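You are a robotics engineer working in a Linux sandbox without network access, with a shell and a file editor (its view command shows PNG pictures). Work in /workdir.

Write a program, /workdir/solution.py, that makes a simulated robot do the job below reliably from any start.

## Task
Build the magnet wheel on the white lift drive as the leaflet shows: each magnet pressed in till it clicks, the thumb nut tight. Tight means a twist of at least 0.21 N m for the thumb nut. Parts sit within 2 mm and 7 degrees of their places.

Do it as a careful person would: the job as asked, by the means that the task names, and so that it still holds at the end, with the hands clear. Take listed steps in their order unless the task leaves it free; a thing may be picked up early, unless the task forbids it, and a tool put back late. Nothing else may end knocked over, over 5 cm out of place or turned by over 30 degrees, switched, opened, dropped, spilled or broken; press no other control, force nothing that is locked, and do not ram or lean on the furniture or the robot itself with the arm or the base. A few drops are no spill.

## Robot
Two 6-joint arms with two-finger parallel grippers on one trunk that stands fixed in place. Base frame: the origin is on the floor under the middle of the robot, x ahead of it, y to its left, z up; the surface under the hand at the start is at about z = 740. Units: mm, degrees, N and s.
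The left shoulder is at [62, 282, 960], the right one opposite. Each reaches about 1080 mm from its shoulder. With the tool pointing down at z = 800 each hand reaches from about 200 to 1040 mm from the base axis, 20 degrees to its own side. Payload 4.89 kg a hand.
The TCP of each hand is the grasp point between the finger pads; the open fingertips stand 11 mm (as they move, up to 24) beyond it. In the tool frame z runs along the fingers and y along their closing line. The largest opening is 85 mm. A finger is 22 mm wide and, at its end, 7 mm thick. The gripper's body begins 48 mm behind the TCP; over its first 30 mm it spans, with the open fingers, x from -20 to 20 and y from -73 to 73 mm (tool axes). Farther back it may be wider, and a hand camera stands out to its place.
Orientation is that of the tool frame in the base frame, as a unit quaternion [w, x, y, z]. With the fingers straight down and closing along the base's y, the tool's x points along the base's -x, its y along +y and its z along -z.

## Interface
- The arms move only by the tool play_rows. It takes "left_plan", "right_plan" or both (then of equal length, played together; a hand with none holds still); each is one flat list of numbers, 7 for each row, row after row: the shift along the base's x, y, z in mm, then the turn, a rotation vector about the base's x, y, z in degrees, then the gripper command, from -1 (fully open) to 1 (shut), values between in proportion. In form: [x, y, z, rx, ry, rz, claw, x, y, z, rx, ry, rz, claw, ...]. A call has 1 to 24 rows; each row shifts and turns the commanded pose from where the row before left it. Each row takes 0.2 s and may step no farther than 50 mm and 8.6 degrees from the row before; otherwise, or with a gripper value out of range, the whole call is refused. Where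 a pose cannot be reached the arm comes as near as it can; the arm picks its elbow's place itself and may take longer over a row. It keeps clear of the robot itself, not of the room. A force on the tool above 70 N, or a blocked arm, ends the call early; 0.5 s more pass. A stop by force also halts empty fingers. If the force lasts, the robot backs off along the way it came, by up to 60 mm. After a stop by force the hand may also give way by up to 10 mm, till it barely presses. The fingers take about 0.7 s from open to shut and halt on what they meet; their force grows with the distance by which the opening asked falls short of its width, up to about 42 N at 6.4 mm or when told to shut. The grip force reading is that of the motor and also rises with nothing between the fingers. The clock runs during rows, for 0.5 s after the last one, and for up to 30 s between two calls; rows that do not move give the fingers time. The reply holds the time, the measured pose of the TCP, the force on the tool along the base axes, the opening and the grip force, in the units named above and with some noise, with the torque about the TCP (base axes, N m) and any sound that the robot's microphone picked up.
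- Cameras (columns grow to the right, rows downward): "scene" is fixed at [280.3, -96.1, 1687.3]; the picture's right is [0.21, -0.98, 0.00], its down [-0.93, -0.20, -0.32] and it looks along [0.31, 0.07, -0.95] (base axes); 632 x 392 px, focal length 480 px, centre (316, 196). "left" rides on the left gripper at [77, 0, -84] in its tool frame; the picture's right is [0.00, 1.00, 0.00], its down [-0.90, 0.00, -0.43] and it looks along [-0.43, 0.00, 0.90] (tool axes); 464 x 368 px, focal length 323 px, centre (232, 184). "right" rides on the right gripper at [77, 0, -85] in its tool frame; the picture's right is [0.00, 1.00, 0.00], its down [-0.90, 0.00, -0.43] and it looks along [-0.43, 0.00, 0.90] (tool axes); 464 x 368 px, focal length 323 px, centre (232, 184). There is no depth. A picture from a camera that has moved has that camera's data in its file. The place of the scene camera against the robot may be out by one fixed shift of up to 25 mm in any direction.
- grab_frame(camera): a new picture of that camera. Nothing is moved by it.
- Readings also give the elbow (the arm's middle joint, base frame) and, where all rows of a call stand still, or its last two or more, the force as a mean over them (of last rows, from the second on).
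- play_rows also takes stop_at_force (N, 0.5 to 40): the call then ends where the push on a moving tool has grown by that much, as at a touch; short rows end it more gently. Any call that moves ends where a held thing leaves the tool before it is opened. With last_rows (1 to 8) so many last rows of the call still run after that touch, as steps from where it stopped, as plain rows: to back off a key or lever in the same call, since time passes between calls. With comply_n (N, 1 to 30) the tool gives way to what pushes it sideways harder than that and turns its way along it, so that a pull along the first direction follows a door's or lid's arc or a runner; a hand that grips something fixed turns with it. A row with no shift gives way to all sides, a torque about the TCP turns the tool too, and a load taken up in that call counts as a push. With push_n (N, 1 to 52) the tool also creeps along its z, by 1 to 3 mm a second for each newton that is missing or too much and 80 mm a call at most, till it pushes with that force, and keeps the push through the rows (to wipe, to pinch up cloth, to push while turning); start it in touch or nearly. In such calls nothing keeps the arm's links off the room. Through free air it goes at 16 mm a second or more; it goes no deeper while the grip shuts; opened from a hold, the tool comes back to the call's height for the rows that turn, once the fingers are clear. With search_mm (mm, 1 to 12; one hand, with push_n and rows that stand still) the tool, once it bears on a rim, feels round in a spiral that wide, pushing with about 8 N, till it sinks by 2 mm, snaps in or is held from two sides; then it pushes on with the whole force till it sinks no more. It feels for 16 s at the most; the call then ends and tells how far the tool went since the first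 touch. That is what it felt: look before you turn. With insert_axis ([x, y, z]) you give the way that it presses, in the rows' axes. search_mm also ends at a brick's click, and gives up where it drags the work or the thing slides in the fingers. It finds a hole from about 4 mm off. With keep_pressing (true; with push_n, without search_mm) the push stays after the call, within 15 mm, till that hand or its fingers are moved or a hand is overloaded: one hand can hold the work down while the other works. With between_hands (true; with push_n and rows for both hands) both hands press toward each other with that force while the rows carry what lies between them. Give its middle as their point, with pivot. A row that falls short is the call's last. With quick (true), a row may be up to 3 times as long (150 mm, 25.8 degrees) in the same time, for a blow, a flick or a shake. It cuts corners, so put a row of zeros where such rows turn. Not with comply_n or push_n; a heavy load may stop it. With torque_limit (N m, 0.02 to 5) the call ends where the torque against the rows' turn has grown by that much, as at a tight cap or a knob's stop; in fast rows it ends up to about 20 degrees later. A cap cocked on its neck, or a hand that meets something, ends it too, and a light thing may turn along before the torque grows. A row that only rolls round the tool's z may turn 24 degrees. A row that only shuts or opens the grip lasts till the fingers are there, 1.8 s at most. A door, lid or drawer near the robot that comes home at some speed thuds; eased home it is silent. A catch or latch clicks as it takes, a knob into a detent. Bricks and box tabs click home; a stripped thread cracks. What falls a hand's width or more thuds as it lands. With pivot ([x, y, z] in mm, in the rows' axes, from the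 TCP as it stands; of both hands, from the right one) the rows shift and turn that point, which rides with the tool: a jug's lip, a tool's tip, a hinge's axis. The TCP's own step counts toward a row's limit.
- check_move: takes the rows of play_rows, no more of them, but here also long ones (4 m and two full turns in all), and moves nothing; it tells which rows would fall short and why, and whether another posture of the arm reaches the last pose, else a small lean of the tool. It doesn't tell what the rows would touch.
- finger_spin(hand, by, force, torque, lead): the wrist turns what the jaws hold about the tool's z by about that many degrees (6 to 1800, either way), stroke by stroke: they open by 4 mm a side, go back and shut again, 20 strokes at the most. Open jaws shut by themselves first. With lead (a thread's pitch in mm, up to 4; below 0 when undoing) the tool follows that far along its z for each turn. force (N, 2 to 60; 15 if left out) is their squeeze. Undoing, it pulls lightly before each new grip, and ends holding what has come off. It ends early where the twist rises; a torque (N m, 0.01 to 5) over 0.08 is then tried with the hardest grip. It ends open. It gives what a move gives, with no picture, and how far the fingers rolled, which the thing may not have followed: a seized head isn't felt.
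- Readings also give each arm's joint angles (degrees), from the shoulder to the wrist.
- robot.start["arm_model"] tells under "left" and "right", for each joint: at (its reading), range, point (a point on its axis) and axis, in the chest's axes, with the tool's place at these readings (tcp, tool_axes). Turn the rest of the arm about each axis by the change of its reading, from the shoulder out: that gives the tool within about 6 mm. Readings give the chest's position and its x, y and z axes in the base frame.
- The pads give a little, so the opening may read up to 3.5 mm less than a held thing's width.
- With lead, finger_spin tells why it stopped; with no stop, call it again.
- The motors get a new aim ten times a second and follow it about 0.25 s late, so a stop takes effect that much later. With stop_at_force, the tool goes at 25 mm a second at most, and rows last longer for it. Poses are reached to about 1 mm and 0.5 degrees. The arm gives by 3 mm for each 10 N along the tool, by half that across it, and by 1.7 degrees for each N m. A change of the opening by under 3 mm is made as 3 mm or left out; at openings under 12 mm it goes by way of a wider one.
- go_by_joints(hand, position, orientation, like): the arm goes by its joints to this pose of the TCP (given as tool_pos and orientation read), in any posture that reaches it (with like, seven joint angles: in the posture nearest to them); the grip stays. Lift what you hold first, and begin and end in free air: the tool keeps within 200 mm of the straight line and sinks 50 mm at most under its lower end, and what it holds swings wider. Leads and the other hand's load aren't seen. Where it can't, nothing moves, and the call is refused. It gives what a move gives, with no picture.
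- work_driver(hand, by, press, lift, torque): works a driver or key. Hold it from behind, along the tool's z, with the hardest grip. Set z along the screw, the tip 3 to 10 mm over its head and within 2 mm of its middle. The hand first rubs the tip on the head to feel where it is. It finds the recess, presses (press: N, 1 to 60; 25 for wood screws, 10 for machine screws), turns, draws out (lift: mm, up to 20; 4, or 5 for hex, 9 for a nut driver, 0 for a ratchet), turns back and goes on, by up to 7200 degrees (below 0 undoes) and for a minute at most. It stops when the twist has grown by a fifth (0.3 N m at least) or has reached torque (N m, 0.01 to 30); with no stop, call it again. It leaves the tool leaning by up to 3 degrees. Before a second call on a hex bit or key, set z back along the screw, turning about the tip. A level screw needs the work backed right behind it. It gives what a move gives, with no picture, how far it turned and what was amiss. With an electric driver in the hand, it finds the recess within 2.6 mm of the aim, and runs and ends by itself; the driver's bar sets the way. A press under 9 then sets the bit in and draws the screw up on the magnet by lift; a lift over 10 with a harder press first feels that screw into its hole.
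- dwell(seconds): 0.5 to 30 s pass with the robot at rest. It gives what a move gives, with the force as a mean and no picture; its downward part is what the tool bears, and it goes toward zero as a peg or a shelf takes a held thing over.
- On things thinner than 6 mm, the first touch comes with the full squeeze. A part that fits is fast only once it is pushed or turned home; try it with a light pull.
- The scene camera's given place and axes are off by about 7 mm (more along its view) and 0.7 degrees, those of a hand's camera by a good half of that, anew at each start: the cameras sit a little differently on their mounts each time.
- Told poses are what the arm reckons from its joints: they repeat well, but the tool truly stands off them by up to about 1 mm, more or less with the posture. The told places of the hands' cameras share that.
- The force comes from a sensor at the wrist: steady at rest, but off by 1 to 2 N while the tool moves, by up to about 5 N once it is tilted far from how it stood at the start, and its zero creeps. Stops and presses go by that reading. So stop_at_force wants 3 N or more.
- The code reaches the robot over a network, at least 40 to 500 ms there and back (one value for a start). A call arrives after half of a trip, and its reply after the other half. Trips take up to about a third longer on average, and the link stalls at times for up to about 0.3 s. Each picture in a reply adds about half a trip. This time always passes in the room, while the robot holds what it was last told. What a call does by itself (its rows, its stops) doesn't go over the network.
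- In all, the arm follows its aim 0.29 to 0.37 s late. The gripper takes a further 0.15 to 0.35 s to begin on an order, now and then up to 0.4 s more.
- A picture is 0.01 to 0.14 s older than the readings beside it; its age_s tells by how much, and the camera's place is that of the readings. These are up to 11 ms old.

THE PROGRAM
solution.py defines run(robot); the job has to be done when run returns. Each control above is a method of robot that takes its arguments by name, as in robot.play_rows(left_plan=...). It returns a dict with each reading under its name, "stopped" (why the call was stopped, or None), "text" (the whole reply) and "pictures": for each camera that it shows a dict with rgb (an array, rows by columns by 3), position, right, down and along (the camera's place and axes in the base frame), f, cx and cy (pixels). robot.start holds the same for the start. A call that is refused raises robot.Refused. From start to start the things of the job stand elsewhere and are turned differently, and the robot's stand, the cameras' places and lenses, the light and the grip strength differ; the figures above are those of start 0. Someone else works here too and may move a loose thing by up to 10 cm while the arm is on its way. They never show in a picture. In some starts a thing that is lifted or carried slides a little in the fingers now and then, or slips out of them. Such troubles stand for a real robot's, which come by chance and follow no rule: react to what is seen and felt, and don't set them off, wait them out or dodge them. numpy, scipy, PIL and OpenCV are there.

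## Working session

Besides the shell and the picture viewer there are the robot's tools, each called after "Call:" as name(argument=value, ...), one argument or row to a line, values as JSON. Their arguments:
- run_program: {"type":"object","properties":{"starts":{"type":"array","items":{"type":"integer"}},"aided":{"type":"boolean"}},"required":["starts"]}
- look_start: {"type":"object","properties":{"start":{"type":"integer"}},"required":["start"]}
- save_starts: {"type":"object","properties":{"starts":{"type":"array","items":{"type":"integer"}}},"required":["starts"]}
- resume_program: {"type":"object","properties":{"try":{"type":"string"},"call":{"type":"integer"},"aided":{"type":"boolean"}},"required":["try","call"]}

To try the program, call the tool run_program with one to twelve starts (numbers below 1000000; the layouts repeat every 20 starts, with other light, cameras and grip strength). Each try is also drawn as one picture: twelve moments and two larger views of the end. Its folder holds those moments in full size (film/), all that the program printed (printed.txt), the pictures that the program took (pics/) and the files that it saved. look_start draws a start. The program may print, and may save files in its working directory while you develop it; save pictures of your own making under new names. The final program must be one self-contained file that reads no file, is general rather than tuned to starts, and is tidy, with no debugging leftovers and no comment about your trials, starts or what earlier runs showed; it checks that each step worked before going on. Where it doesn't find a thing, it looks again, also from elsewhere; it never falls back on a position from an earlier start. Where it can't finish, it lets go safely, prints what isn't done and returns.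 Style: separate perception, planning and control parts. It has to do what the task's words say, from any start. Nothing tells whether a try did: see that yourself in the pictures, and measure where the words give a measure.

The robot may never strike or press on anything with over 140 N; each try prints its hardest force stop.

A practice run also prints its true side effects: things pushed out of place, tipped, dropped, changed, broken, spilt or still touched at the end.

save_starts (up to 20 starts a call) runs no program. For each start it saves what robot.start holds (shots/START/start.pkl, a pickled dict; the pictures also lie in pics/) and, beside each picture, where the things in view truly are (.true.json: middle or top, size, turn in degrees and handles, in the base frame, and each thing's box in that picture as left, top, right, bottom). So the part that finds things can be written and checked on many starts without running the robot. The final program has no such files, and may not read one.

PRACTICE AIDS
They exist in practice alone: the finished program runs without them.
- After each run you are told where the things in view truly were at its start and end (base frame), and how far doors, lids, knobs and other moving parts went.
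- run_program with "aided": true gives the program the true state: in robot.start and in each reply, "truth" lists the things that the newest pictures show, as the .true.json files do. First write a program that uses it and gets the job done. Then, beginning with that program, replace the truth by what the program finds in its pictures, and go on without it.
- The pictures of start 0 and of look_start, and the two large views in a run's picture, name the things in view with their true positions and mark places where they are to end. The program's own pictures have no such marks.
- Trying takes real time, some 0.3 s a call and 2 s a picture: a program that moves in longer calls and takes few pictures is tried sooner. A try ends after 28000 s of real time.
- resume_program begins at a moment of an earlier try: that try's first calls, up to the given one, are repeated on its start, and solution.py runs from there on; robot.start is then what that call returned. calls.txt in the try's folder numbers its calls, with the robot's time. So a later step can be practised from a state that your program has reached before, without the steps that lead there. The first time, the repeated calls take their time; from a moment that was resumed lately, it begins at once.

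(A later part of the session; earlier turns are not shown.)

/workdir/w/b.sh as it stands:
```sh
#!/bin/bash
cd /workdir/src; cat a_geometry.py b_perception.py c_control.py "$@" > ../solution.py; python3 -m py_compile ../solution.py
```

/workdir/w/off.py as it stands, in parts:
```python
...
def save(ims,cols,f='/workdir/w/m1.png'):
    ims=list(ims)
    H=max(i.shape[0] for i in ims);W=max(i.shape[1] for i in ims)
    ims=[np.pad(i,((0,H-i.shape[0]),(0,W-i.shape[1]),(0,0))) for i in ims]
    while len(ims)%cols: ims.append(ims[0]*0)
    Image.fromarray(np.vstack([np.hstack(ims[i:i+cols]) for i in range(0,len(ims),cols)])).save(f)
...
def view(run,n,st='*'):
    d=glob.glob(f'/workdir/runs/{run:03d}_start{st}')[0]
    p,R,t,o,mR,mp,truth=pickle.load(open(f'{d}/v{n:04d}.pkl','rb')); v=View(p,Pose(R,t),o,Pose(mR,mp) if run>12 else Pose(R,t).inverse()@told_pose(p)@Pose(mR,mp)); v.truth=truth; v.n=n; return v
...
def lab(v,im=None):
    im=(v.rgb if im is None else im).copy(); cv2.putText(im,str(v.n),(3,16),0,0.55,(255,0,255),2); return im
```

```bash
cd /workdir; cat src/d_planning.py
```

```text
# ======================================================================================
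# Planning: knowing where things are
# ======================================================================================

class Setback(Exception):
    """A try went wrong in a way that another try may mend."""


class Stuck(Exception):
    """The job can't be carried on."""


PARTS = (HUB, ARM, MAGNET, DISC, NUT)
HUB_TOP = FLANGE_Z + HUB.height
DISC_TOP = HUB_TOP + DISC.height
CARRY = 76.0                    # the TCP's height over the ring when it carries a part


def look_pose(hand, target, distance, yaw=0.0):
    """The hand's pose at which its camera looks at a point from a distance."""
    pose = hand_pose(target, yaw)
    return pose.shifted(-pose.R @ hand.mount.apply(up(distance)))


class Workplace:
    """What is known of the drive and the loose parts, and the looking that keeps it true.

    One hand works at a time, while the other stands aside.
    """

    # Points of the table to look at, with the hand's turn: first the part's own side, then all round.
    OUTLOOKS = ((630, 240, 0), (560, 300, 30), (700, 200, -30), (440, 130, 0), (630, -240, 0), (440, -130, 0),
                (440, 400, 0), (680, 440, 0), (440, -400, 0), (620, 0, 60), (620, 0, -60))

    # The hand's turn, the camera's distance and its aim beside the spindle, for calibrating.
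    ROUND_THE_DRIVE = ((0, 200, (0, 45, 0)), (100, 150, (0, 0, 0)), (50, 190, (0, 0, 0)),
                       (0, 140, (0, -25, 0)), (-100, 150, (0, 0, 0)), (-50, 210, (-40, 0, 0)))

    def __init__(self, robot):
        self.left, self.right = Hand(robot, "left"), Hand(robot, "right")
        self.hand = None
        self.ring_z = {}            # as each hand has felt it
        self.drive = None
        self.hub = Pose(p=up(HUB_TOP))      # in the drive's frame
        self.fitted = []            # shapes with their poses in the drive's frame
        self.loose = {shape: [] for shape in PARTS}

    @property
    def table(self):
        return self.drive.p[2] - RING_HEIGHT

    @property
    def carry(self):
        return self.drive.p[2] + CARRY

    def over_spindle(self, height, yaw=0.0):
        return Pose.level(self.drive.p + up(height), yaw)

    def slot(self, index):
        """The pose of the arm in one of the hub's slots."""
        return (self.drive @ self.hub).turned(60 * index) @ Pose(p=(SOCKET_RADIUS, 0, 0))

    def park(self, hand):
        side = 1 if hand is self.left else -1
        hand.travel(hand_pose((520, 370 * side, TABLE_Z + 220)), TABLE_Z + 140, rest=0)

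    def use(self, hand):
        if self.hand not in (hand, None):
            self.park(self.hand)
        self.hand = hand
        if hand not in self.ring_z:
            self.calibrate()
        self.drive = self.drive.at_height(self.ring_z[hand])
        return hand

    def use_hand_for(self, point):
        """Takes the hand on that side of the drive; near the middle, the one at work stays."""
        aside = point[1] - self.drive.p[1]
        return self.use(self.hand if abs(aside) < 100 else self.left if aside > 0 else self.right)

    def look_at(self, target, distance, yaw=0.0):
        self.hand.travel(look_pose(self.hand, target, distance, yaw), TABLE_Z + 120, rest=2)
        return self.hand.look()

    def look_twice(self, target, distance, yaw=0.0):
        """Two views of a place, far enough apart to tell heights."""
        self.use_hand_for(target).ask_opening(85)
        aside = Pose.level((0, 0, 0), yaw).apply((0, distance / 10, 0))
        return [self.look_at(target - aside * way, distance, yaw + 15 * way) for way in (-1, 1)]

    # ---- the drive

    def sight_drive(self):
        """Where the ring is, from high up: first where it was last seen, then across the table."""
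        places = [self.drive.p[:2]] if self.drive else []
        for x, y in places + [(640, 0), (540, 0), (640, 200), (640, -200), (480, 200), (480, -200)]:
            ring = find_ring(self.look_at((x, y, TABLE_Z), 330))
            if ring:
                return ring.pose.at_height(self.ring_z.get(self.hand, TABLE_Z + RING_HEIGHT))
        raise Stuck("the lift drive isn't to be seen")

    def feel_drive(self, spindle):
        """The spindle's pose with its height as the fingertips feel it on the drive's top; or None."""
        hand = self.hand
        hand.ask_opening(0)
        over = hand_pose(spindle.p + (-38, 0, fingertip_reach(0) + 5))
        hand.travel(over.at_height(spindle.p[2] + CARRY), spindle.p[2] + CARRY)
        clear = not hand.lower(over.p[2], 4, row_mm=5)
        touched = clear and hand.lower(over.p[2] - 18, 4, row_mm=1)
        height = hand.pose.p[2] - fingertip_reach(0) - PLATE_Z
        hand.go(hand.aim.at_height(spindle.p[2] + CARRY))
        hand.ask_opening(85)
        return spindle.at_height(height) if touched else None

    def calibrate(self):
        """Ties the camera of the hand at work to its fingertips, by touching the drive and circling it."""
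        hand = self.hand
        for _ in range(3):
            spindle = self.feel_drive(self.sight_drive())
            views, rings = [], []
            for yaw, distance, aside in self.ROUND_THE_DRIVE if spindle else ():
                hand.go(look_pose(hand, spindle.p + aside, distance, yaw), rest=2)
                view = hand.look()
                ring = find_ring(view, spindle.p)
                if ring and gap(ring.pose, spindle) < 20:
                    views.append(view)
                    rings.append(ring.pose)
            if len(views) >= 4:
                mount, fit = calibrate(views, rings, spindle.p[2])
                for view in views:
                    view.camera = view.tool @ mount
                note('CAL', hand.side, len(views), mount.p - hand.told_mount.p, rotation_vector(hand.told_mount.R.T @ mount.R), fit.support, ps(fit.pose), drive_heading(views, fit.pose).support) #DEV
                if fit.support > 0.7:
                    hand.mount, self.ring_z[hand] = mount, spindle.p[2]
                    self.drive = drive_heading(views, fit.pose).pose
                    return
        raise Stuck("the lift drive couldn't be measured")

    def find_drive_again(self):
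        """Measures the drive's place and turn anew, in case someone has moved it."""
        spindle = self.sight_drive()
        views = [self.look_at(spindle.p, 210, yaw) for yaw in (-40, 40)]
        fit = refine(views, RING, spindle, reaches=(8, 6, 4, 3, 2))
        if fit.support > 0.4 and gap(fit.pose, self.drive) > 3:
            self.drive = drive_heading(views, fit.pose).pose
            note('DRIVE MOVED', ps(self.drive)) #DEV

    def track_drive(self, view):
        """Follows small shifts of the drive. Tells whether it is still about where it was."""
        fit = refine([view], RING, self.drive, reaches=(6, 4, 3, 2))
        note('  ring', ps(self.drive.inverse() @ fit.pose), round(fit.support, 2)) #DEV
        if fit.support > 0.35:
            self.drive = fit.pose
        return fit.support > 0.35

    def track_hub(self, view):
        """Follows the hub, which has a few degrees of play on its hex."""
        fit = max((refine([view], HUB, (self.drive @ self.hub).turned(turn)) for turn in (0, -3, 3)),
                  key=lambda fit: fit.support)
        note('  hub', ps(self.drive.inverse() @ fit.pose), round(fit.support, 2)) #DEV
        if fit.support > 0.5 and gap(fit.pose, self.drive) < 1.5:
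            self.hub = self.drive.inverse() @ fit.pose

    # ---- loose parts

    def resting(self, shape, pose):
        """A measured pose made exact where the part plainly lies flat on the table, a tray or the drive."""
        height = pose.p[2] - shape.height - self.table
        floor = 0.0 if height < 1.5 else TRAY_FLOOR if height < 15 else RING_HEIGHT + PLATE_Z
        if pose.tilt > 4 or abs(height - floor) > 3:
            return pose
        return Pose.level(pose.p, pose.yaw).at_height(self.table + floor + shape.height)

    def take_note(self, shape, fits):
        """Adds sightings to the loose parts, unless they are known or belong to the wheel."""
        fitted = [self.drive @ pose for kind, pose in self.fitted if kind is shape]
        for fit in fits:
            note('  survey', shape.name, ps(fit.pose), round(fit.support, 2)) #DEV
            if all(gap(fit.pose, pose) > 8 for pose in fitted + self.loose[shape]):
                self.loose[shape].append(self.resting(shape, fit.pose))

    def survey(self, x, y, yaw=0.0):
        views = self.look_twice(np.array([x, y, self.table]), 300, yaw)
        for shape in PARTS:
            fits = detect(views, shape, self.table + TRAY_FLOOR / 2 + shape.height, rise=3, lean=4)
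            self.take_note(shape, [fit for fit in fits if gap(fit.pose, self.drive) > 85])

    def survey_drive(self, shape):
        """Looks for a part that lies loose on the drive or on the wheel."""
        views = self.look_twice(self.drive.p, 230)
        for floor in (PLATE_Z, 4, HUB_TOP):
            self.take_note(shape, detect(views, shape, self.drive.p[2] + floor + shape.height, rise=4, lean=8,
                                         near=self.drive.p, radius=120))

    def find(self, shape):
        """The pose of a loose part of a shape that lies right side up; or None."""
        side = 1 if shape is ARM else -1
        for x, y, yaw in self.OUTLOOKS:
            if not self.loose[shape]:
                self.survey(x, y * side, yaw)
        return self.loose[shape].pop(0) if self.loose[shape] else None

    def bare_spot(self):
        """A point of the table in front of the trays with nothing round it."""
        side = 1 if self.hand is self.left else -1
        for y in (110, 210, 10, 310, -90):
            spot = np.array([400, y * side, self.table])
            if is_bare(self.look_at(spot, 230), spot, 50):
                return spot
        raise Stuck("there is no room to put a part down")


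# ======================================================================================
# Planning: handling parts
# ======================================================================================

def grasp_pose(shape, part, turn):
    """The hand's pose that holds a part, turned against it by an angle."""
    return part @ hand_pose((shape.grip_x, 0, fingertip_reach(shape.width) - shape.bite), turn)


class Handler:
    """Picks parts up, carries them and sets them in."""

    # Offsets at which a part is offered to its place, a fresh look before each round.
    PECKS = (((0, 0), (0.55, 0), (-0.55, 0), (0, 0.55), (0, -0.55)),
             ((0, 0), (0.6, 0.6), (-0.6, -0.6), (-0.6, 0.6), (0.6, -0.6)),
             ((0, 0), (1.3, 0), (-1.3, 0), (0, 1.3), (0, -1.3)))
    LEAST_BITE = 3.5

    def __init__(self, workplace):
        self.place = workplace
        self.shape = None           # of the part in the hand
        self.grip = None            # its pose in the hand's axes

    @property
    def hand(self):
        return self.place.hand

    @property
    def part(self):
        return self.hand.pose @ self.grip

    def turns(self, shape, part, seat):
        """The turns against a part with which the hand can take it, the best first."""
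        if shape is ARM:
            return [turn for turn in (0, 180)
                    if all(self.hand.can_turn_to(grasp_pose(ARM, pose, turn)) for pose in (part, seat))][:1] * 3
        period = shape.period or 1
        best = wrap(part.yaw + 90, period) - part.yaw       # the fingers lie on the flats or notches
        return [best, best + 60, best - 60]

    def approach(self, shape, part, turn):
        """Goes over a part and measures it from there."""
        self.hand.travel(grasp_pose(shape, part, turn).shifted(up(40)), self.place.carry)
        leaning = 2.0 if part.tilt > 0.1 else 0.0
        fits = detect([self.hand.look()], shape, part.p[2], rise=leaning, lean=leaning, enough=0.6,
                      guesses=[part], near=part.p, radius=6)
        note('  found', shape.name, [(ps(f.pose), round(f.support, 2)) for f in fits], 'for', ps(part)) #DEV
        if not fits or abs(wrap(fits[0].pose.yaw - part.yaw, shape.period or 1)) > 15:
            self.place.loose[shape].clear()
            raise Setback(f"the {shape.name} isn't where it was")
        fit = fits[0].pose
        return fit.turned(round((part.yaw - fit.yaw) / (shape.period or 1)) * (shape.period or 1))

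    def pick(self, shape, part, seat=None):
        """Takes a part. Where the fingers come down on something, it tries them narrower and turned."""
        hand = self.place.use_hand_for(part.p)
        for turn, room in zip(self.turns(shape, part, seat), (14, 9, 5)):
            hand.ask_opening(shape.width + room)
            part = self.approach(shape, part, turn)
            grasp = grasp_pose(shape, part, turn)
            hand.go(grasp @ Pose(p=up(-shape.bite - 6)))
            if not hand.go(grasp, row_mm=4, stop_at_force=6):
                hand.rise(1.5)
            if hand.pose.p[2] - grasp.p[2] < shape.bite - self.LEAST_BITE:
                break
            hand.rise(30)
        else:
            raise Setback(f"the fingers find no room beside the {shape.name}")
        hand.set_opening(0)
        hand.clicked = False
        self.shape, self.grip = shape, hand.pose.inverse() @ part
        if not -3.5 < hand.opening - shape.width < 2.0:
            self.let_go()
            self.place.loose[shape].clear()
            raise Setback(f"the fingers missed the {shape.name}")

    def fetch(self, shape, seat=None):
        part = self.place.find(shape)
        if not part:
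            raise Stuck(f"no {shape.name} is to be found")
        self.pick(shape, part, seat)

    def check_hold(self):
        if self.hand.opening < self.shape.width - 5:
            shape, self.shape = self.shape, None
            raise Setback(f"the {shape.name} slipped out of the fingers")

    def look_at_grip(self):
        """Measures how the part sits in the fingers. Gives the view, for looking past it."""
        self.check_hold()
        view = self.hand.look()
        fit = measure_held(view, self.shape, self.grip)
        note('  held', ps(self.grip.inverse() @ fit.pose), round(fit.support, 2)) #DEV
        if fit.support < 0.55:
            raise Setback(f"the {self.shape.name} slid in the fingers")
        self.grip = fit.pose
        return view.past(self.shape, self.grip)

    def take_aim(self, locate):
        """Brings the part over its seat and measures both from there. Gives the seat.

        locate() tells where the seat should be, and locate(view) where a picture shows it.
        """
        place = self.place
        for _ in range(4):
            seat = locate()
            arrived = self.hand.travel((seat @ self.grip.inverse()).at_height(place.carry), place.carry, rest=2)
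            self.check_hold()
            if not arrived:
                raise Setback("the hand met something on its way")
            view = self.look_at_grip()
            if place.track_drive(view):
                return locate(view)
            place.find_drive_again()
        raise Setback("the lift drive isn't where it was")

    def offer(self, seat, offset, entry, force):
        """Lowers the part at an offset from its seat till it meets something. Gives how high it stays."""
        goal = seat @ Pose(p=(*offset, 0)) @ self.grip.inverse()
        self.hand.line_up(goal.shifted(up(entry + 2.5)))
        e = seat.inverse() @ self.part #DEV
        touched = self.hand.lower(goal.p[2] - 5, force, row_mm=1)
        note('  PECK', self.shape.name, offset, ps(e), '->', ps(seat.inverse() @ self.part), touched, self.hand.clicked) #DEV
        self.check_hold()
        if not touched and not self.hand.clicked:
            raise Setback(f"the {self.shape.name} meets nothing where its seat should be")
        return self.hand.pose.p[2] - goal.p[2]

    def set_in(self, locate, entry, force):
        """Gets the part into its seat, which it enters by a depth. Gives the seat as last measured."""
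        for offsets in self.PECKS:
            seat = self.take_aim(locate)
            if any(self.offer(seat, offset, entry, force) < entry / 2 or self.hand.clicked for offset in offsets):
                return seat
        raise Setback(f"the {self.shape.name} doesn't go in")

    def let_go(self, rise=35):
        shape, self.shape = self.shape, None
        self.hand.set_opening(max(shape.width, self.hand.opening) + 9)
        self.hand.rise(rise, rest=2)

    def press(self, point, yaw, force):
        """Pushes down on a point with the shut fingertips. Gives how high over it they stop."""
        hand = self.hand
        goal = hand_pose(point + up(fingertip_reach(0)), yaw)
        hand.set_opening(0)
        hand.go(goal.shifted(up(12)))
        hand.lower(goal.p[2] - 15, force, row_mm=1)
        short = hand.pose.p[2] - goal.p[2]
        note('  PRESS', round(short, 2), hand.force, hand.clicked) #DEV
        hand.ask_opening(25)
        hand.rise(35, rest=2)
        return short

    def put_down(self):
        """Sets what the hand holds on a bare spot of the table."""
        hand, shape = self.hand, self.shape
        spot = self.place.bare_spot()
        level = Pose.level(spot + up(shape.height), (FINGERS_DOWN @ self.grip).yaw)
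        goal = (level @ self.grip.inverse()).shifted(spot + up(shape.height) - shape.middle(level).p)
        hand.travel(goal.shifted(up(25)), self.place.carry)
        hand.lower(goal.p[2] - 8, 4)
        self.let_go()
        self.place.loose[shape].clear()
        self.place.survey(*spot[:2])


# ======================================================================================
# Planning: the leaflet's steps
# ======================================================================================

class Builder:
    TRIES = 6
    TIGHT = 0.3                     # N m, with a margin over what is asked

    def __init__(self, robot):
        self.place = Workplace(robot)
        self.handler = Handler(self.place)
        self.steps = [("the wheel hub", HUB, self.fit_hub),
                      *((f"wheel arm {k + 1}", ARM, partial(self.fit_arm, k)) for k in range(6)),
                      *((f"magnet {k + 1}", MAGNET, partial(self.fit_magnet, k)) for k in range(6)),
                      ("the clamp disc", DISC, self.fit_disc), ("the thumb nut", NUT, self.fit_nut)]

    def sits(self, shape, seat, **options):
        """Whether the picture shows a part in its seat."""
        fit = measure(self.place.hand.look(), shape, seat, heights=(0, 3), **options)
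        miss = seat.inverse() @ fit.pose
        note('  SITS', shape.name, ps(miss), round(fit.support, 2)) #DEV
        return fit.support > 0.55 and gap(fit.pose, seat) < 3 and -4 < miss.p[2] < 2 and miss.tilt < 5

    def confirm(self, shape, seat, point, **options):
        """Checks a part that has been let go; if it isn't home, it is pressed at a point and checked again."""
        if not self.sits(shape, seat, **options):
            self.handler.press(seat.apply(point), self.place.hand.aim.yaw, 10)
            if not self.sits(shape, seat, **options):
                raise Setback(f"the {shape.name} doesn't sit in its place")
        return seat

    def fit_hub(self):
        place, handler = self.place, self.handler
        handler.fetch(HUB)
        turn = 60 * round(wrap((FINGERS_DOWN @ handler.grip).yaw - place.drive.yaw) / 60)
        seat = handler.set_in(lambda view=None: place.over_spindle(HUB_TOP, place.drive.yaw + turn),
                              entry=HEX_Z - FLANGE_Z, force=8)
        handler.let_go(45)
        return self.confirm(HUB, seat, (18, 10, 0))

    def fit_arm(self, index):
        place, handler = self.place, self.handler
        handler.fetch(ARM, place.slot(index))

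        def locate(view=None):
            if view:
                place.track_hub(view)
            return place.slot(index).nudged((0.3, 0, 0, 0, 0, 0))       # the dovetail's play is all outward

        seat = handler.set_in(locate, entry=ARM.height, force=8)
        if handler.part.p[2] - seat.p[2] > 1:
            place.hand.lower(place.hand.pose.p[2] - ARM.height, 15, row_mm=1)
        handler.let_go()
        return self.confirm(ARM, seat, (-38, 0, 0))

    def fit_magnet(self, index):
        place, handler = self.place, self.handler
        handler.fetch(MAGNET)
        hand = place.hand
        handler.grip = handler.grip.turned(-(FINGERS_DOWN @ handler.grip).yaw)
        turn = 0 if hand.can_turn_to(place.slot(index) @ FINGERS_DOWN) else 180
        in_socket = Pose.level(up(MAGNET.height - SOCKET_DEPTH), turn)

        def locate(view=None):
            if not view:
                return place.slot(index) @ in_socket
            place.track_hub(view)
            fit = max((refine([view], ARM, place.slot(index).nudged((0, swing, 0, 0, 0, swing))) for swing in (0, -2, 2)),
                      key=lambda fit: fit.support)
            note('  arm', ps(place.slot(index).inverse() @ fit.pose), round(fit.support, 2)) #DEV
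            if fit.support < 0.5:
                raise Setback("the magnet's socket isn't to be seen")
            return fit.pose @ in_socket

        seat = handler.set_in(locate, entry=SOCKET_DEPTH, force=7)
        if not hand.clicked:
            hand.lower(hand.pose.p[2] - SOCKET_DEPTH, 14, row_mm=1)
        handler.let_go(30)
        if not hand.clicked:
            short = handler.press(seat.p, hand.aim.yaw, 35)
            if not hand.clicked and abs(short) > 1.2:
                raise Setback("the magnet didn't click in")
        return seat

    def fetch_for_stud(self, shape, height):
        """Takes a part that goes over the stud at any turn. Gives what tells its seat."""
        self.handler.fetch(shape)
        yaw = (FINGERS_DOWN @ self.handler.grip).yaw
        return lambda view=None: self.place.over_spindle(height, yaw)

    def fit_disc(self):
        seat = self.handler.set_in(self.fetch_for_stud(DISC, DISC_TOP), entry=STUD_Z - HUB_TOP, force=5)
        self.handler.let_go(45)
        return self.confirm(DISC, seat, (-16, 0, 0))

    def fit_nut(self):
        seat = self.handler.take_aim(self.fetch_for_stud(NUT, DISC_TOP + NUT.height))
        hand = self.place.hand
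        self.handler.offer(seat, (0, 0), STUD_Z - DISC_TOP, force=4)
        self.handler.shape = None
        for _ in range(7):
            tight = hand.screw(1080, THREAD_PITCH, self.TIGHT)
            fit = measure(hand.look(), NUT, seat, heights=(0, 3, 6, 9), turns=(0, 10, 20))
            height = fit.pose.p[2] - seat.p[2]
            note('  spin', tight, ps(seat.inverse() @ fit.pose), round(fit.support, 2)) #DEV
            if fit.support < 0.5:
                break
            if tight and height < 2.5:
                hand.rise(50)
                return seat
            if tight:
                hand.screw(-360, THREAD_PITCH, 2 * self.TIGHT)
        hand.rise(50)
        raise Setback("the thumb nut doesn't run down its thread")

    def attempt(self, shape, step):
        """Does a step; after a setback it frees the hand, looks the drive over and tries again."""
        place, handler = self.place, self.handler
        for _ in range(self.TRIES):
            note('STEP', getattr(step, 'func', step).__name__, getattr(step, 'args', '')) #DEV
            try:
                seat = step()
                place.fitted.append((shape, place.drive.inverse() @ seat))
                return
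            except Setback as setback:
                print(f"Setback: {setback}.")
                note('SETBACK', setback) #DEV
            if handler.shape:
                handler.put_down()
            place.loose[shape].clear()
            place.hand.ask_opening(85)
            place.find_drive_again()
            place.survey_drive(shape)
        raise Stuck("too many setbacks")

    def build(self):
        self.place.use(self.place.left)
        while self.steps:
            self.attempt(*self.steps[0][1:])
            self.steps.pop(0)

    def stand_clear(self):
        place = self.place
        if self.handler.shape:
            self.handler.put_down()
        if place.drive:
            place.hand.ask_opening(85)
            place.look_at(place.drive.p, 360)


def run(robot):
    builder = Builder(robot)
    try:
        builder.build()
        print("The magnet wheel is built and its nut is tight.")
    except (Stuck, robot.Refused) as reason:
        print(f"Stopped: {reason}. Not fitted: {', '.join(name for name, _, _ in builder.steps)}.")
        note('STUCK', reason) #DEV
    builder.stand_clear()
```

```bash
cd /workdir; cat w/off.py w/sm.sh; ls runs/017_start7 | head -50; ls runs/017_start7/* | wc -l
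```

```text
import sys,pickle,glob,time,json
exec(open('/workdir/src/a_geometry.py').read()+open('/workdir/src/b_perception.py').read())
from PIL import Image
np.set_printoptions(precision=2,suppress=True,linewidth=200)
def toolpose(l,h):
    q=l[h+'_orientation']; return Pose(Rotation.from_quat([*q[1:],q[0]]).as_matrix(),l[h+'_tool_pos'])
def oldview(f,h,mount=Pose()):
    p,l,_=pickle.load(open(f,'rb')); return View(p,toolpose(l,h),l[h+'_gripper_width'],mount)
def draw(v,items,sc=2,crop=None):
    im=cv2.resize(v.rgb,None,fx=sc,fy=sc,interpolation=cv2.INTER_CUBIC)
    for o,pose in items:
        o=placed(o,pose); e,n,due,found=find_edges(v,v.camera,o,2); uv=v.project(o[:,:3])
        good=found&(np.linalg.norm(e-uv,axis=1)<.75)
        for u,d,g in zip((uv+.5)*sc-.5,due,good):
            cv2.circle(im,(int(u[0]*16),int(u[1]*16)),12,(255,0,255) if g else (255,255,0) if d else (0,200,255),-1,cv2.LINE_AA,4)
    if crop: im=im[crop[1]*sc:crop[3]*sc,crop[0]*sc:crop[2]*sc]
    return im
def save(ims,cols,f='/workdir/w/m1.png'):
    ims=list(ims)
    H=max(i.shape[0] for i in ims);W=max(i.shape[1] for i in ims)
    ims=[np.pad(i,((0,H-i.shape[0]),(0,W-i.shape[1]),(0,0))) for i in ims]
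    while len(ims)%cols: ims.append(ims[0]*0)
    Image.fromarray(np.vstack([np.hstack(ims[i:i+cols]) for i in range(0,len(ims),cols)])).save(f)
def ps(p): return f'({p.p[0]:.2f},{p.p[1]:.2f},{p.p[2]:.2f}|{p.yaw:.2f} t{p.tilt:.1f})'
def view(run,n,st='*'):
    d=glob.glob(f'/workdir/runs/{run:03d}_start{st}')[0]
    p,R,t,o,mR,mp,truth=pickle.load(open(f'{d}/v{n:04d}.pkl','rb')); v=View(p,Pose(R,t),o,Pose(mR,mp) if run>12 else Pose(R,t).inverse()@told_pose(p)@Pose(mR,mp)); v.truth=truth; v.n=n; return v
def nums(run,st='*'): return sorted(int(f[-8:-4]) for f in glob.glob(f'/workdir/runs/{run:03d}_start{st}/v*.pkl'))
def lab(v,im=None):
    im=(v.rgb if im is None else im).copy(); cv2.putText(im,str(v.n),(3,16),0,0.55,(255,0,255),2); return im
#!/bin/bash
# summary of a run: setbacks etc
for d in /workdir/runs/$1_start*; do echo "== ${d##*start}: $(grep -E 'SETBACK|STUCK|STEP|left the tool|DRIVE|PRESS|TURN' $d/log.txt | sed -E 's/^#([0-9]+).*left the tool.*/DROP#\1/' | awk '/^STEP/{s=$2 $3; next} {printf "[%s] %s; ", s, $0}' | sed 's/fit_//g; s/SETBACK the //g; s/,)/)/g')"; done
calls.txt
film
film.png
log.txt
pics
printed.txt
solution.py
v0002.pkl
v0008.pkl
v0010.pkl
v0012.pkl
v0014.pkl
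v0016.pkl
v0018.pkl
v0020.pkl
v0022.pkl
v0024.pkl
v0033.pkl
v0042.pkl
v0051.pkl
v0060.pkl
v0062.pkl
v0064.pkl
v0066.pkl
v0069.pkl
v0075.pkl
v0077.pkl
v0079.pkl
v0081.pkl
v0083.pkl
v0085.pkl
v0087.pkl
v0089.pkl
v0091.pkl
v0100.pkl
v0109.pkl
v0118.pkl
v0127.pkl
v0136.pkl
v0145.pkl
v0147.pkl
v0149.pkl
v0151.pkl
v0153.pkl
v0155.pkl
v0157.pkl
v0159.pkl
v0161.pkl
150
```

```bash
cd /workdir/w; cat > q1.py <<'E'
exec(open('off.py').read())
vs=[view(17,n) for n in (62,64,66,69)]
save([lab(v,cv2.resize(v.rgb,None,fx=1.6,fy=1.6,interpolation=cv2.INTER_CUBIC)) for v in [view(17,n) for n in (60,62,64,66)]],2)
save([lab(v,cv2.resize(v.rgb,None,fx=1.4,fy=1.4,interpolation=cv2.INTER_CUBIC)) for v in [view(17,n) for n in (145,147,149,151,153,155,157,159)]],3,'/workdir/w/m2.png')
for t in view(17,161).truth: print(t)
E
python3 q1.py | cut -c1-260
```

```text
{'name': 'lift drive', 'centre': [582.0, 8.0, 772.0], 'size': [172.0, 184.0, 65.0], 'yaw': -97.0, 'tilt': 0, 'foot_top_z': [740.0, 805.0]}
{'name': 'wheel hub', 'centre': [342.0, -80.0, 765.0], 'size': [50.0, 58.0, 15.0], 'yaw': -152.0, 'tilt': 90, 'foot_top_z': [740.0, 790.0]}
{'name': 'wheel arm', 'centre': [543.0, 312.0, 750.0], 'size': [63.0, 21.0, 12.0], 'yaw': -86.0, 'tilt': 0, 'foot_top_z': [744.0, 756.0]}
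{'name': 'wheel arm', 'centre': [526.0, 218.0, 750.0], 'size': [63.0, 21.0, 12.0], 'yaw': 71.0, 'tilt': 0, 'foot_top_z': [744.0, 756.0]}
{'name': 'wheel arm', 'centre': [605.0, 312.0, 750.0], 'size': [63.0, 21.0, 12.0], 'yaw': -96.0, 'tilt': 0, 'foot_top_z': [744.0, 756.0]}
{'name': 'wheel arm', 'centre': [582.0, 123.0, 749.0], 'size': [63.0, 21.0, 12.0], 'yaw': 138.0, 'tilt': 90, 'foot_top_z': [736.0, 762.0]}
{'name': 'wheel arm', 'centre': [409.0, 42.0, 746.0], 'size': [63.0, 21.0, 12.0], 'yaw': -69.0, 'tilt': 180, 'foot_top_z': [740.0, 752.0]}
{'name': 'wheel arm', 'centre': [417.0, 309.0, 746.0], 'size': [63.0, 21.0, 12.0], 'yaw': -66.0, 'tilt': 0, 'foot_top_z': [740.0, 752.0]}
{'name': 'clamp disc', 'centre': [655.0, -240.0, 749.0], 'size': [44.0, 42.0, 10.0], 'yaw': -81.0, 'tilt': 0, 'foot_top_z': [744.0, 754.0]}
{'name': 'pot magnet', 'centre': [533.0, -204.0, 751.0], 'size': [13.0, 13.0, 15.0], 'yaw': 100.0, 'tilt': 0, 'foot_top_z': [744.0, 759.0]}
{'name': 'pot magnet', 'centre': [630.0, -220.0, 750.0], 'size': [13.0, 13.0, 15.0], 'yaw': -173.0, 'tilt': 90, 'foot_top_z': [741.0, 759.0]}
{'name': 'pot magnet', 'centre': [549.0, -302.0, 751.0], 'size': [13.0, 13.0, 15.0], 'yaw': 100.0, 'tilt': 0, 'foot_top_z': [744.0, 759.0]}
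{'name': 'pot magnet', 'centre': [440.0, -196.0, 747.0], 'size': [13.0, 13.0, 15.0], 'yaw': 121.0, 'tilt': 90, 'foot_top_z': [739.0, 754.0]}
{'name': 'pot magnet', 'centre': [551.0, 6.0, 777.0], 'size': [13.0, 13.0, 15.0], 'yaw': 96.0, 'tilt': 90, 'foot_top_z': [769.0, 784.0]}
{'name': 'pot magnet', 'centre': [429.0, -334.0, 747.0], 'size': [13.0, 13.0, 15.0], 'yaw': 179.0, 'tilt': 90, 'foot_top_z': [738.0, 755.0]}
{'name': 'thumb nut', 'centre': [373.0, -379.0, 747.0], 'size': [30.0, 30.0, 14.0], 'yaw': 91.0, 'tilt': 180, 'foot_top_z': [740.0, 754.0]}
```

View /workdir/w/m1.png

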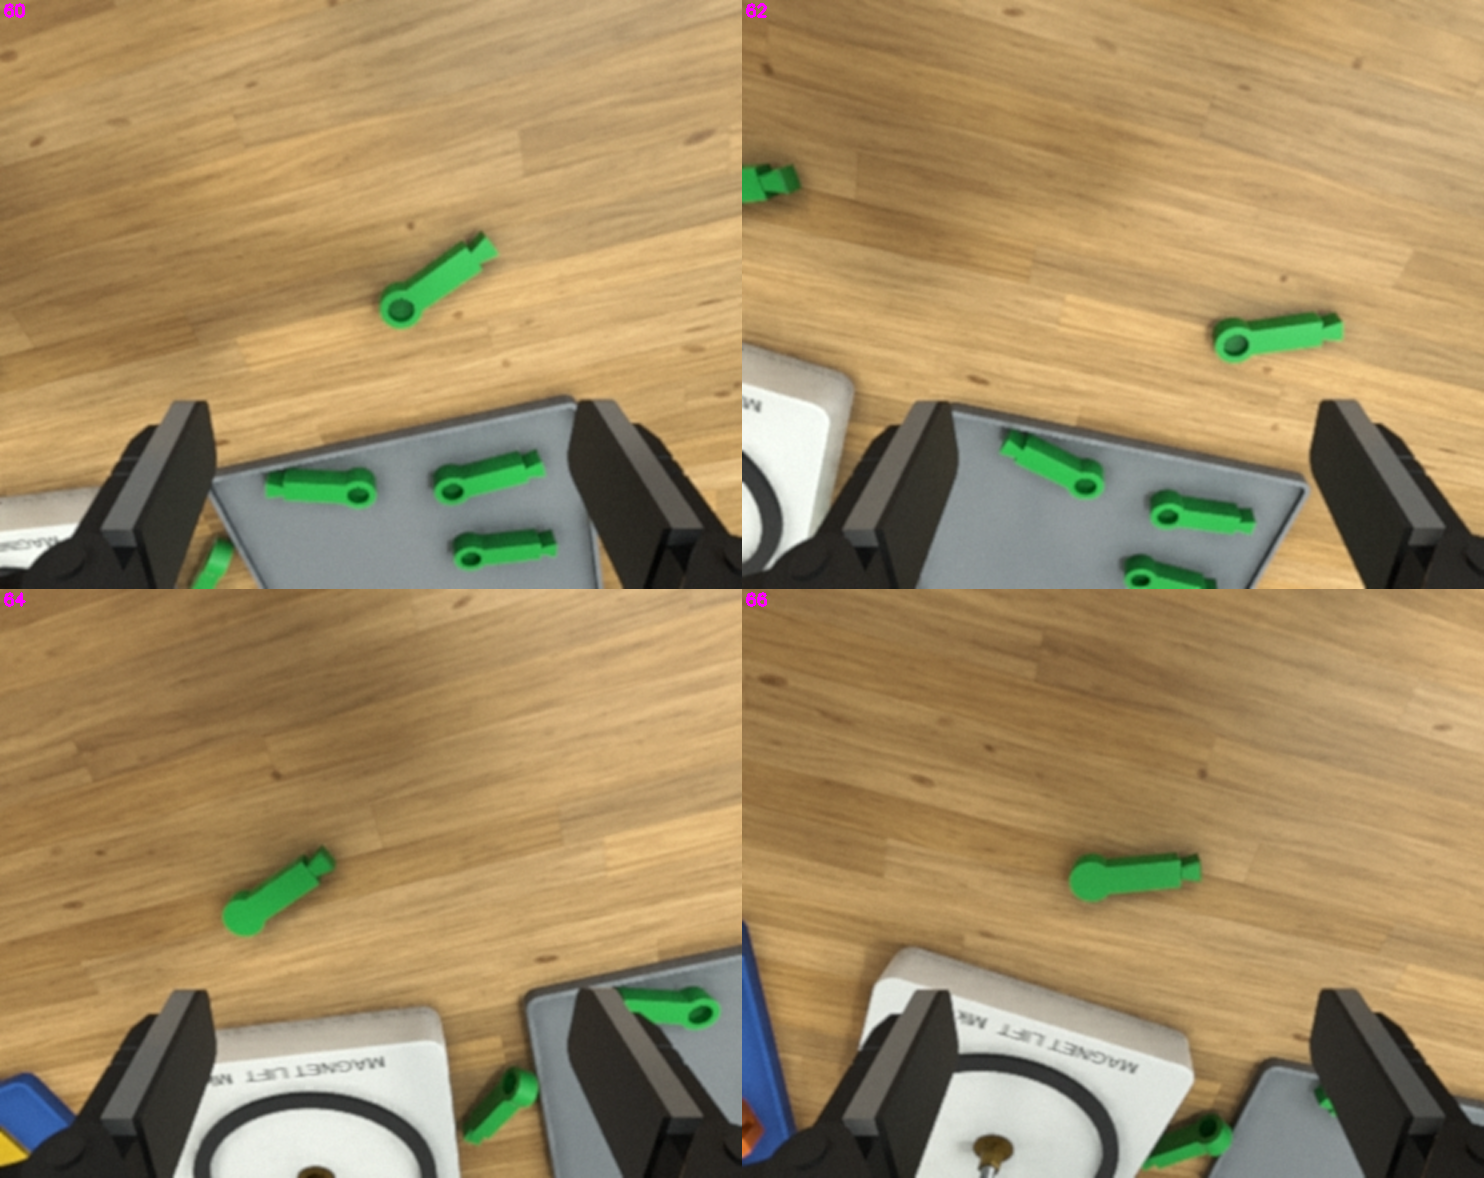

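View /workdir/w/m2.png

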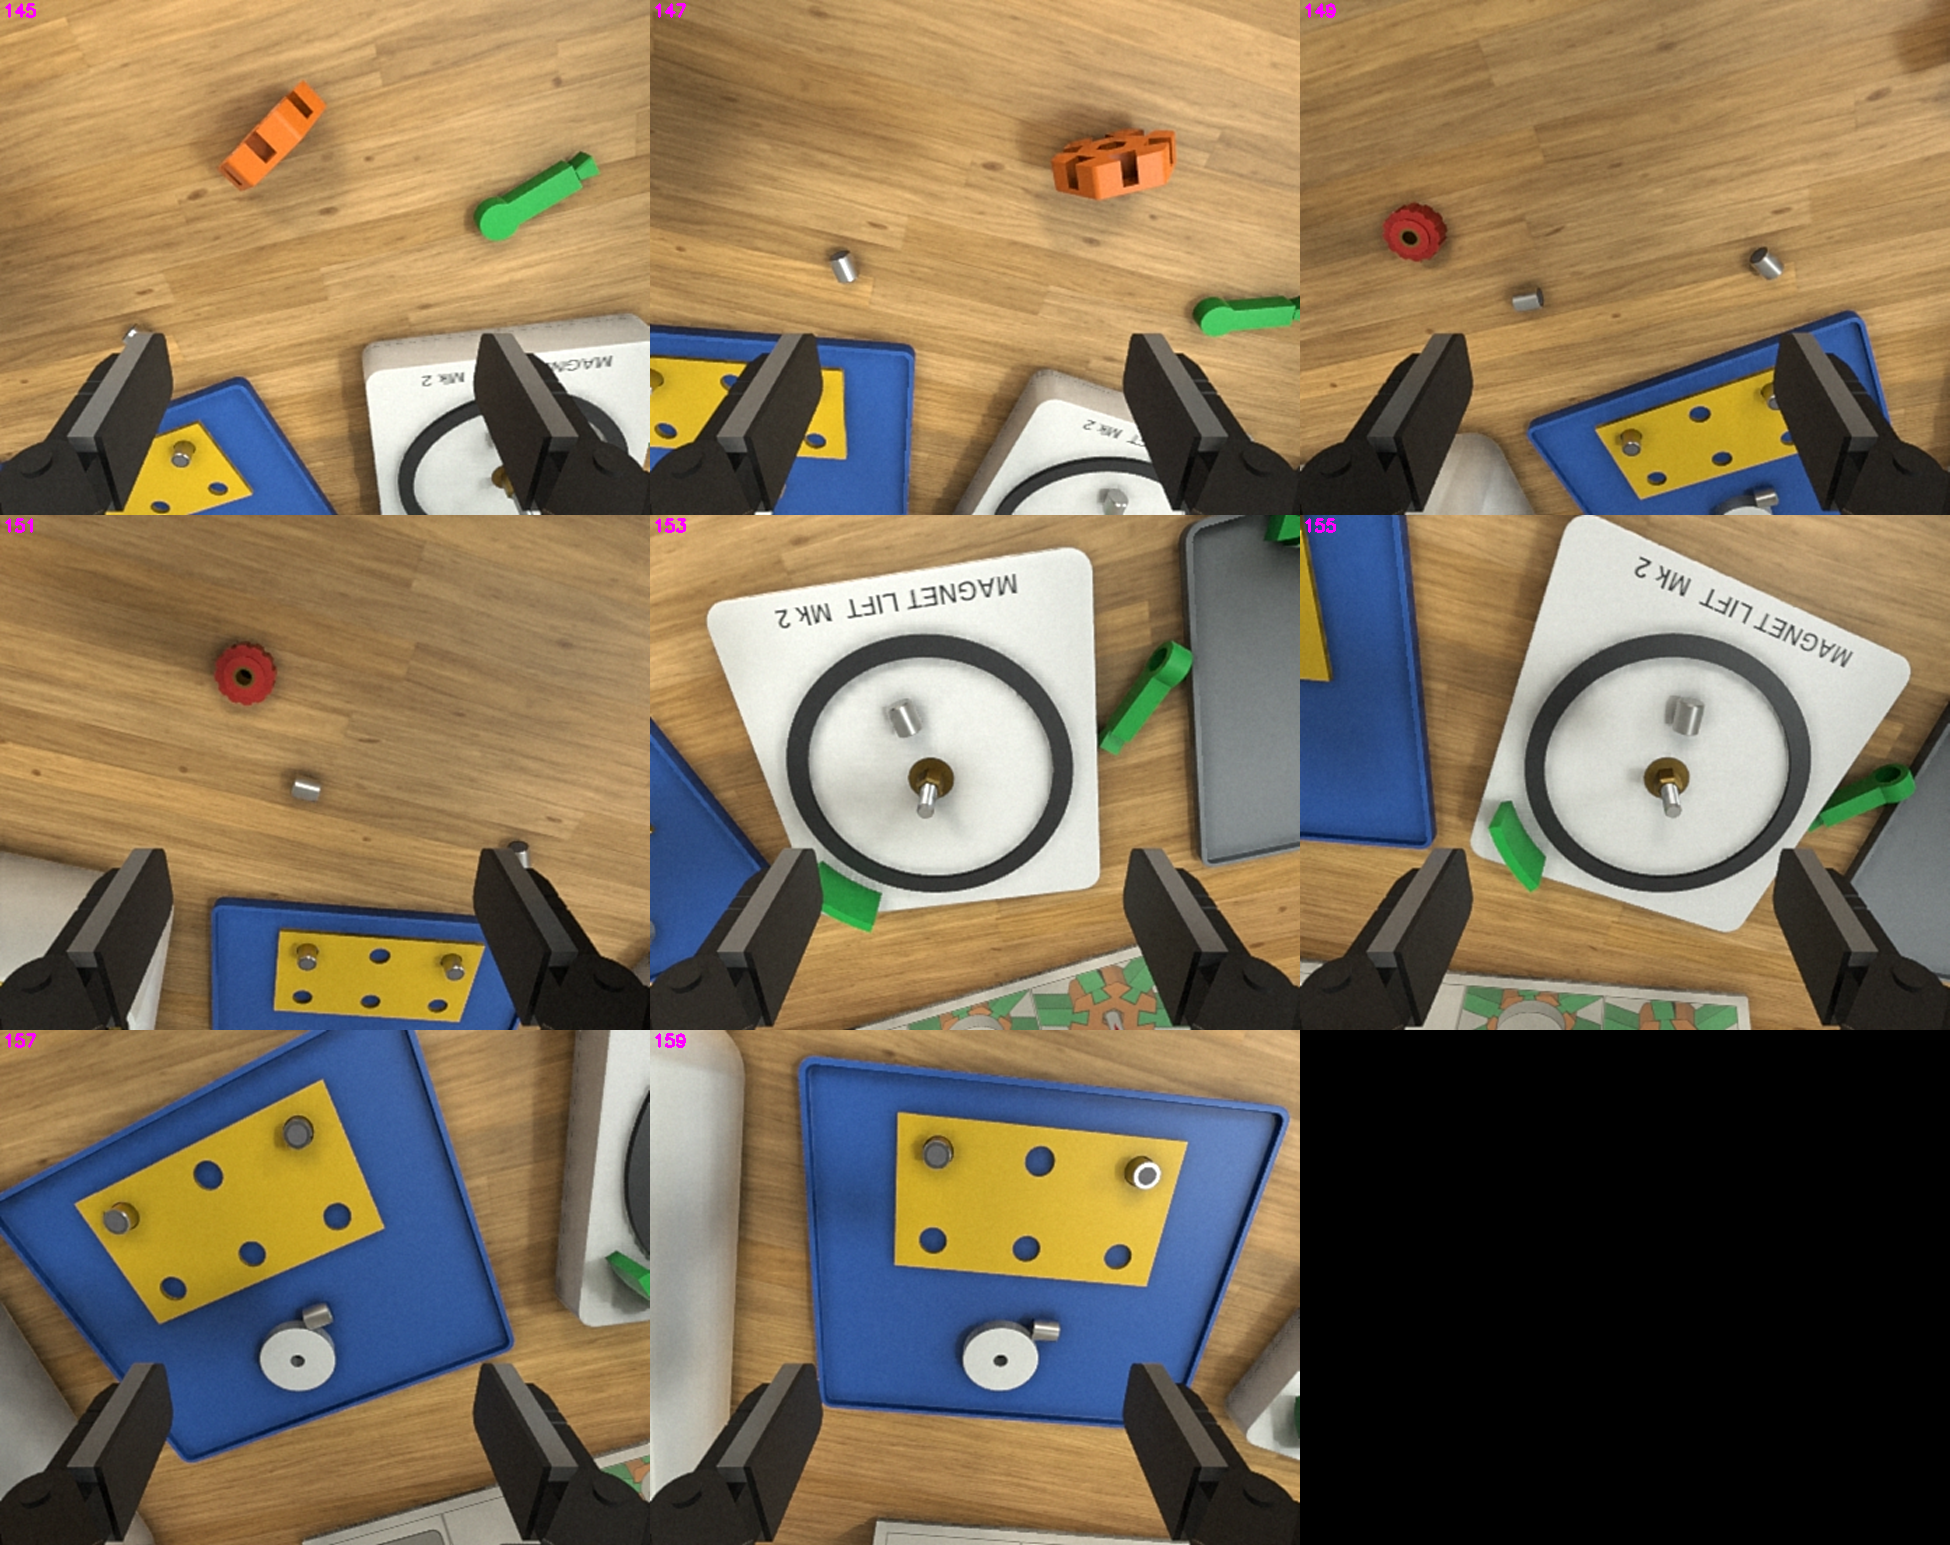

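```bash
cd /workdir; w/b.sh d_planning.py dev.py && echo ok
```

```text
ok
```

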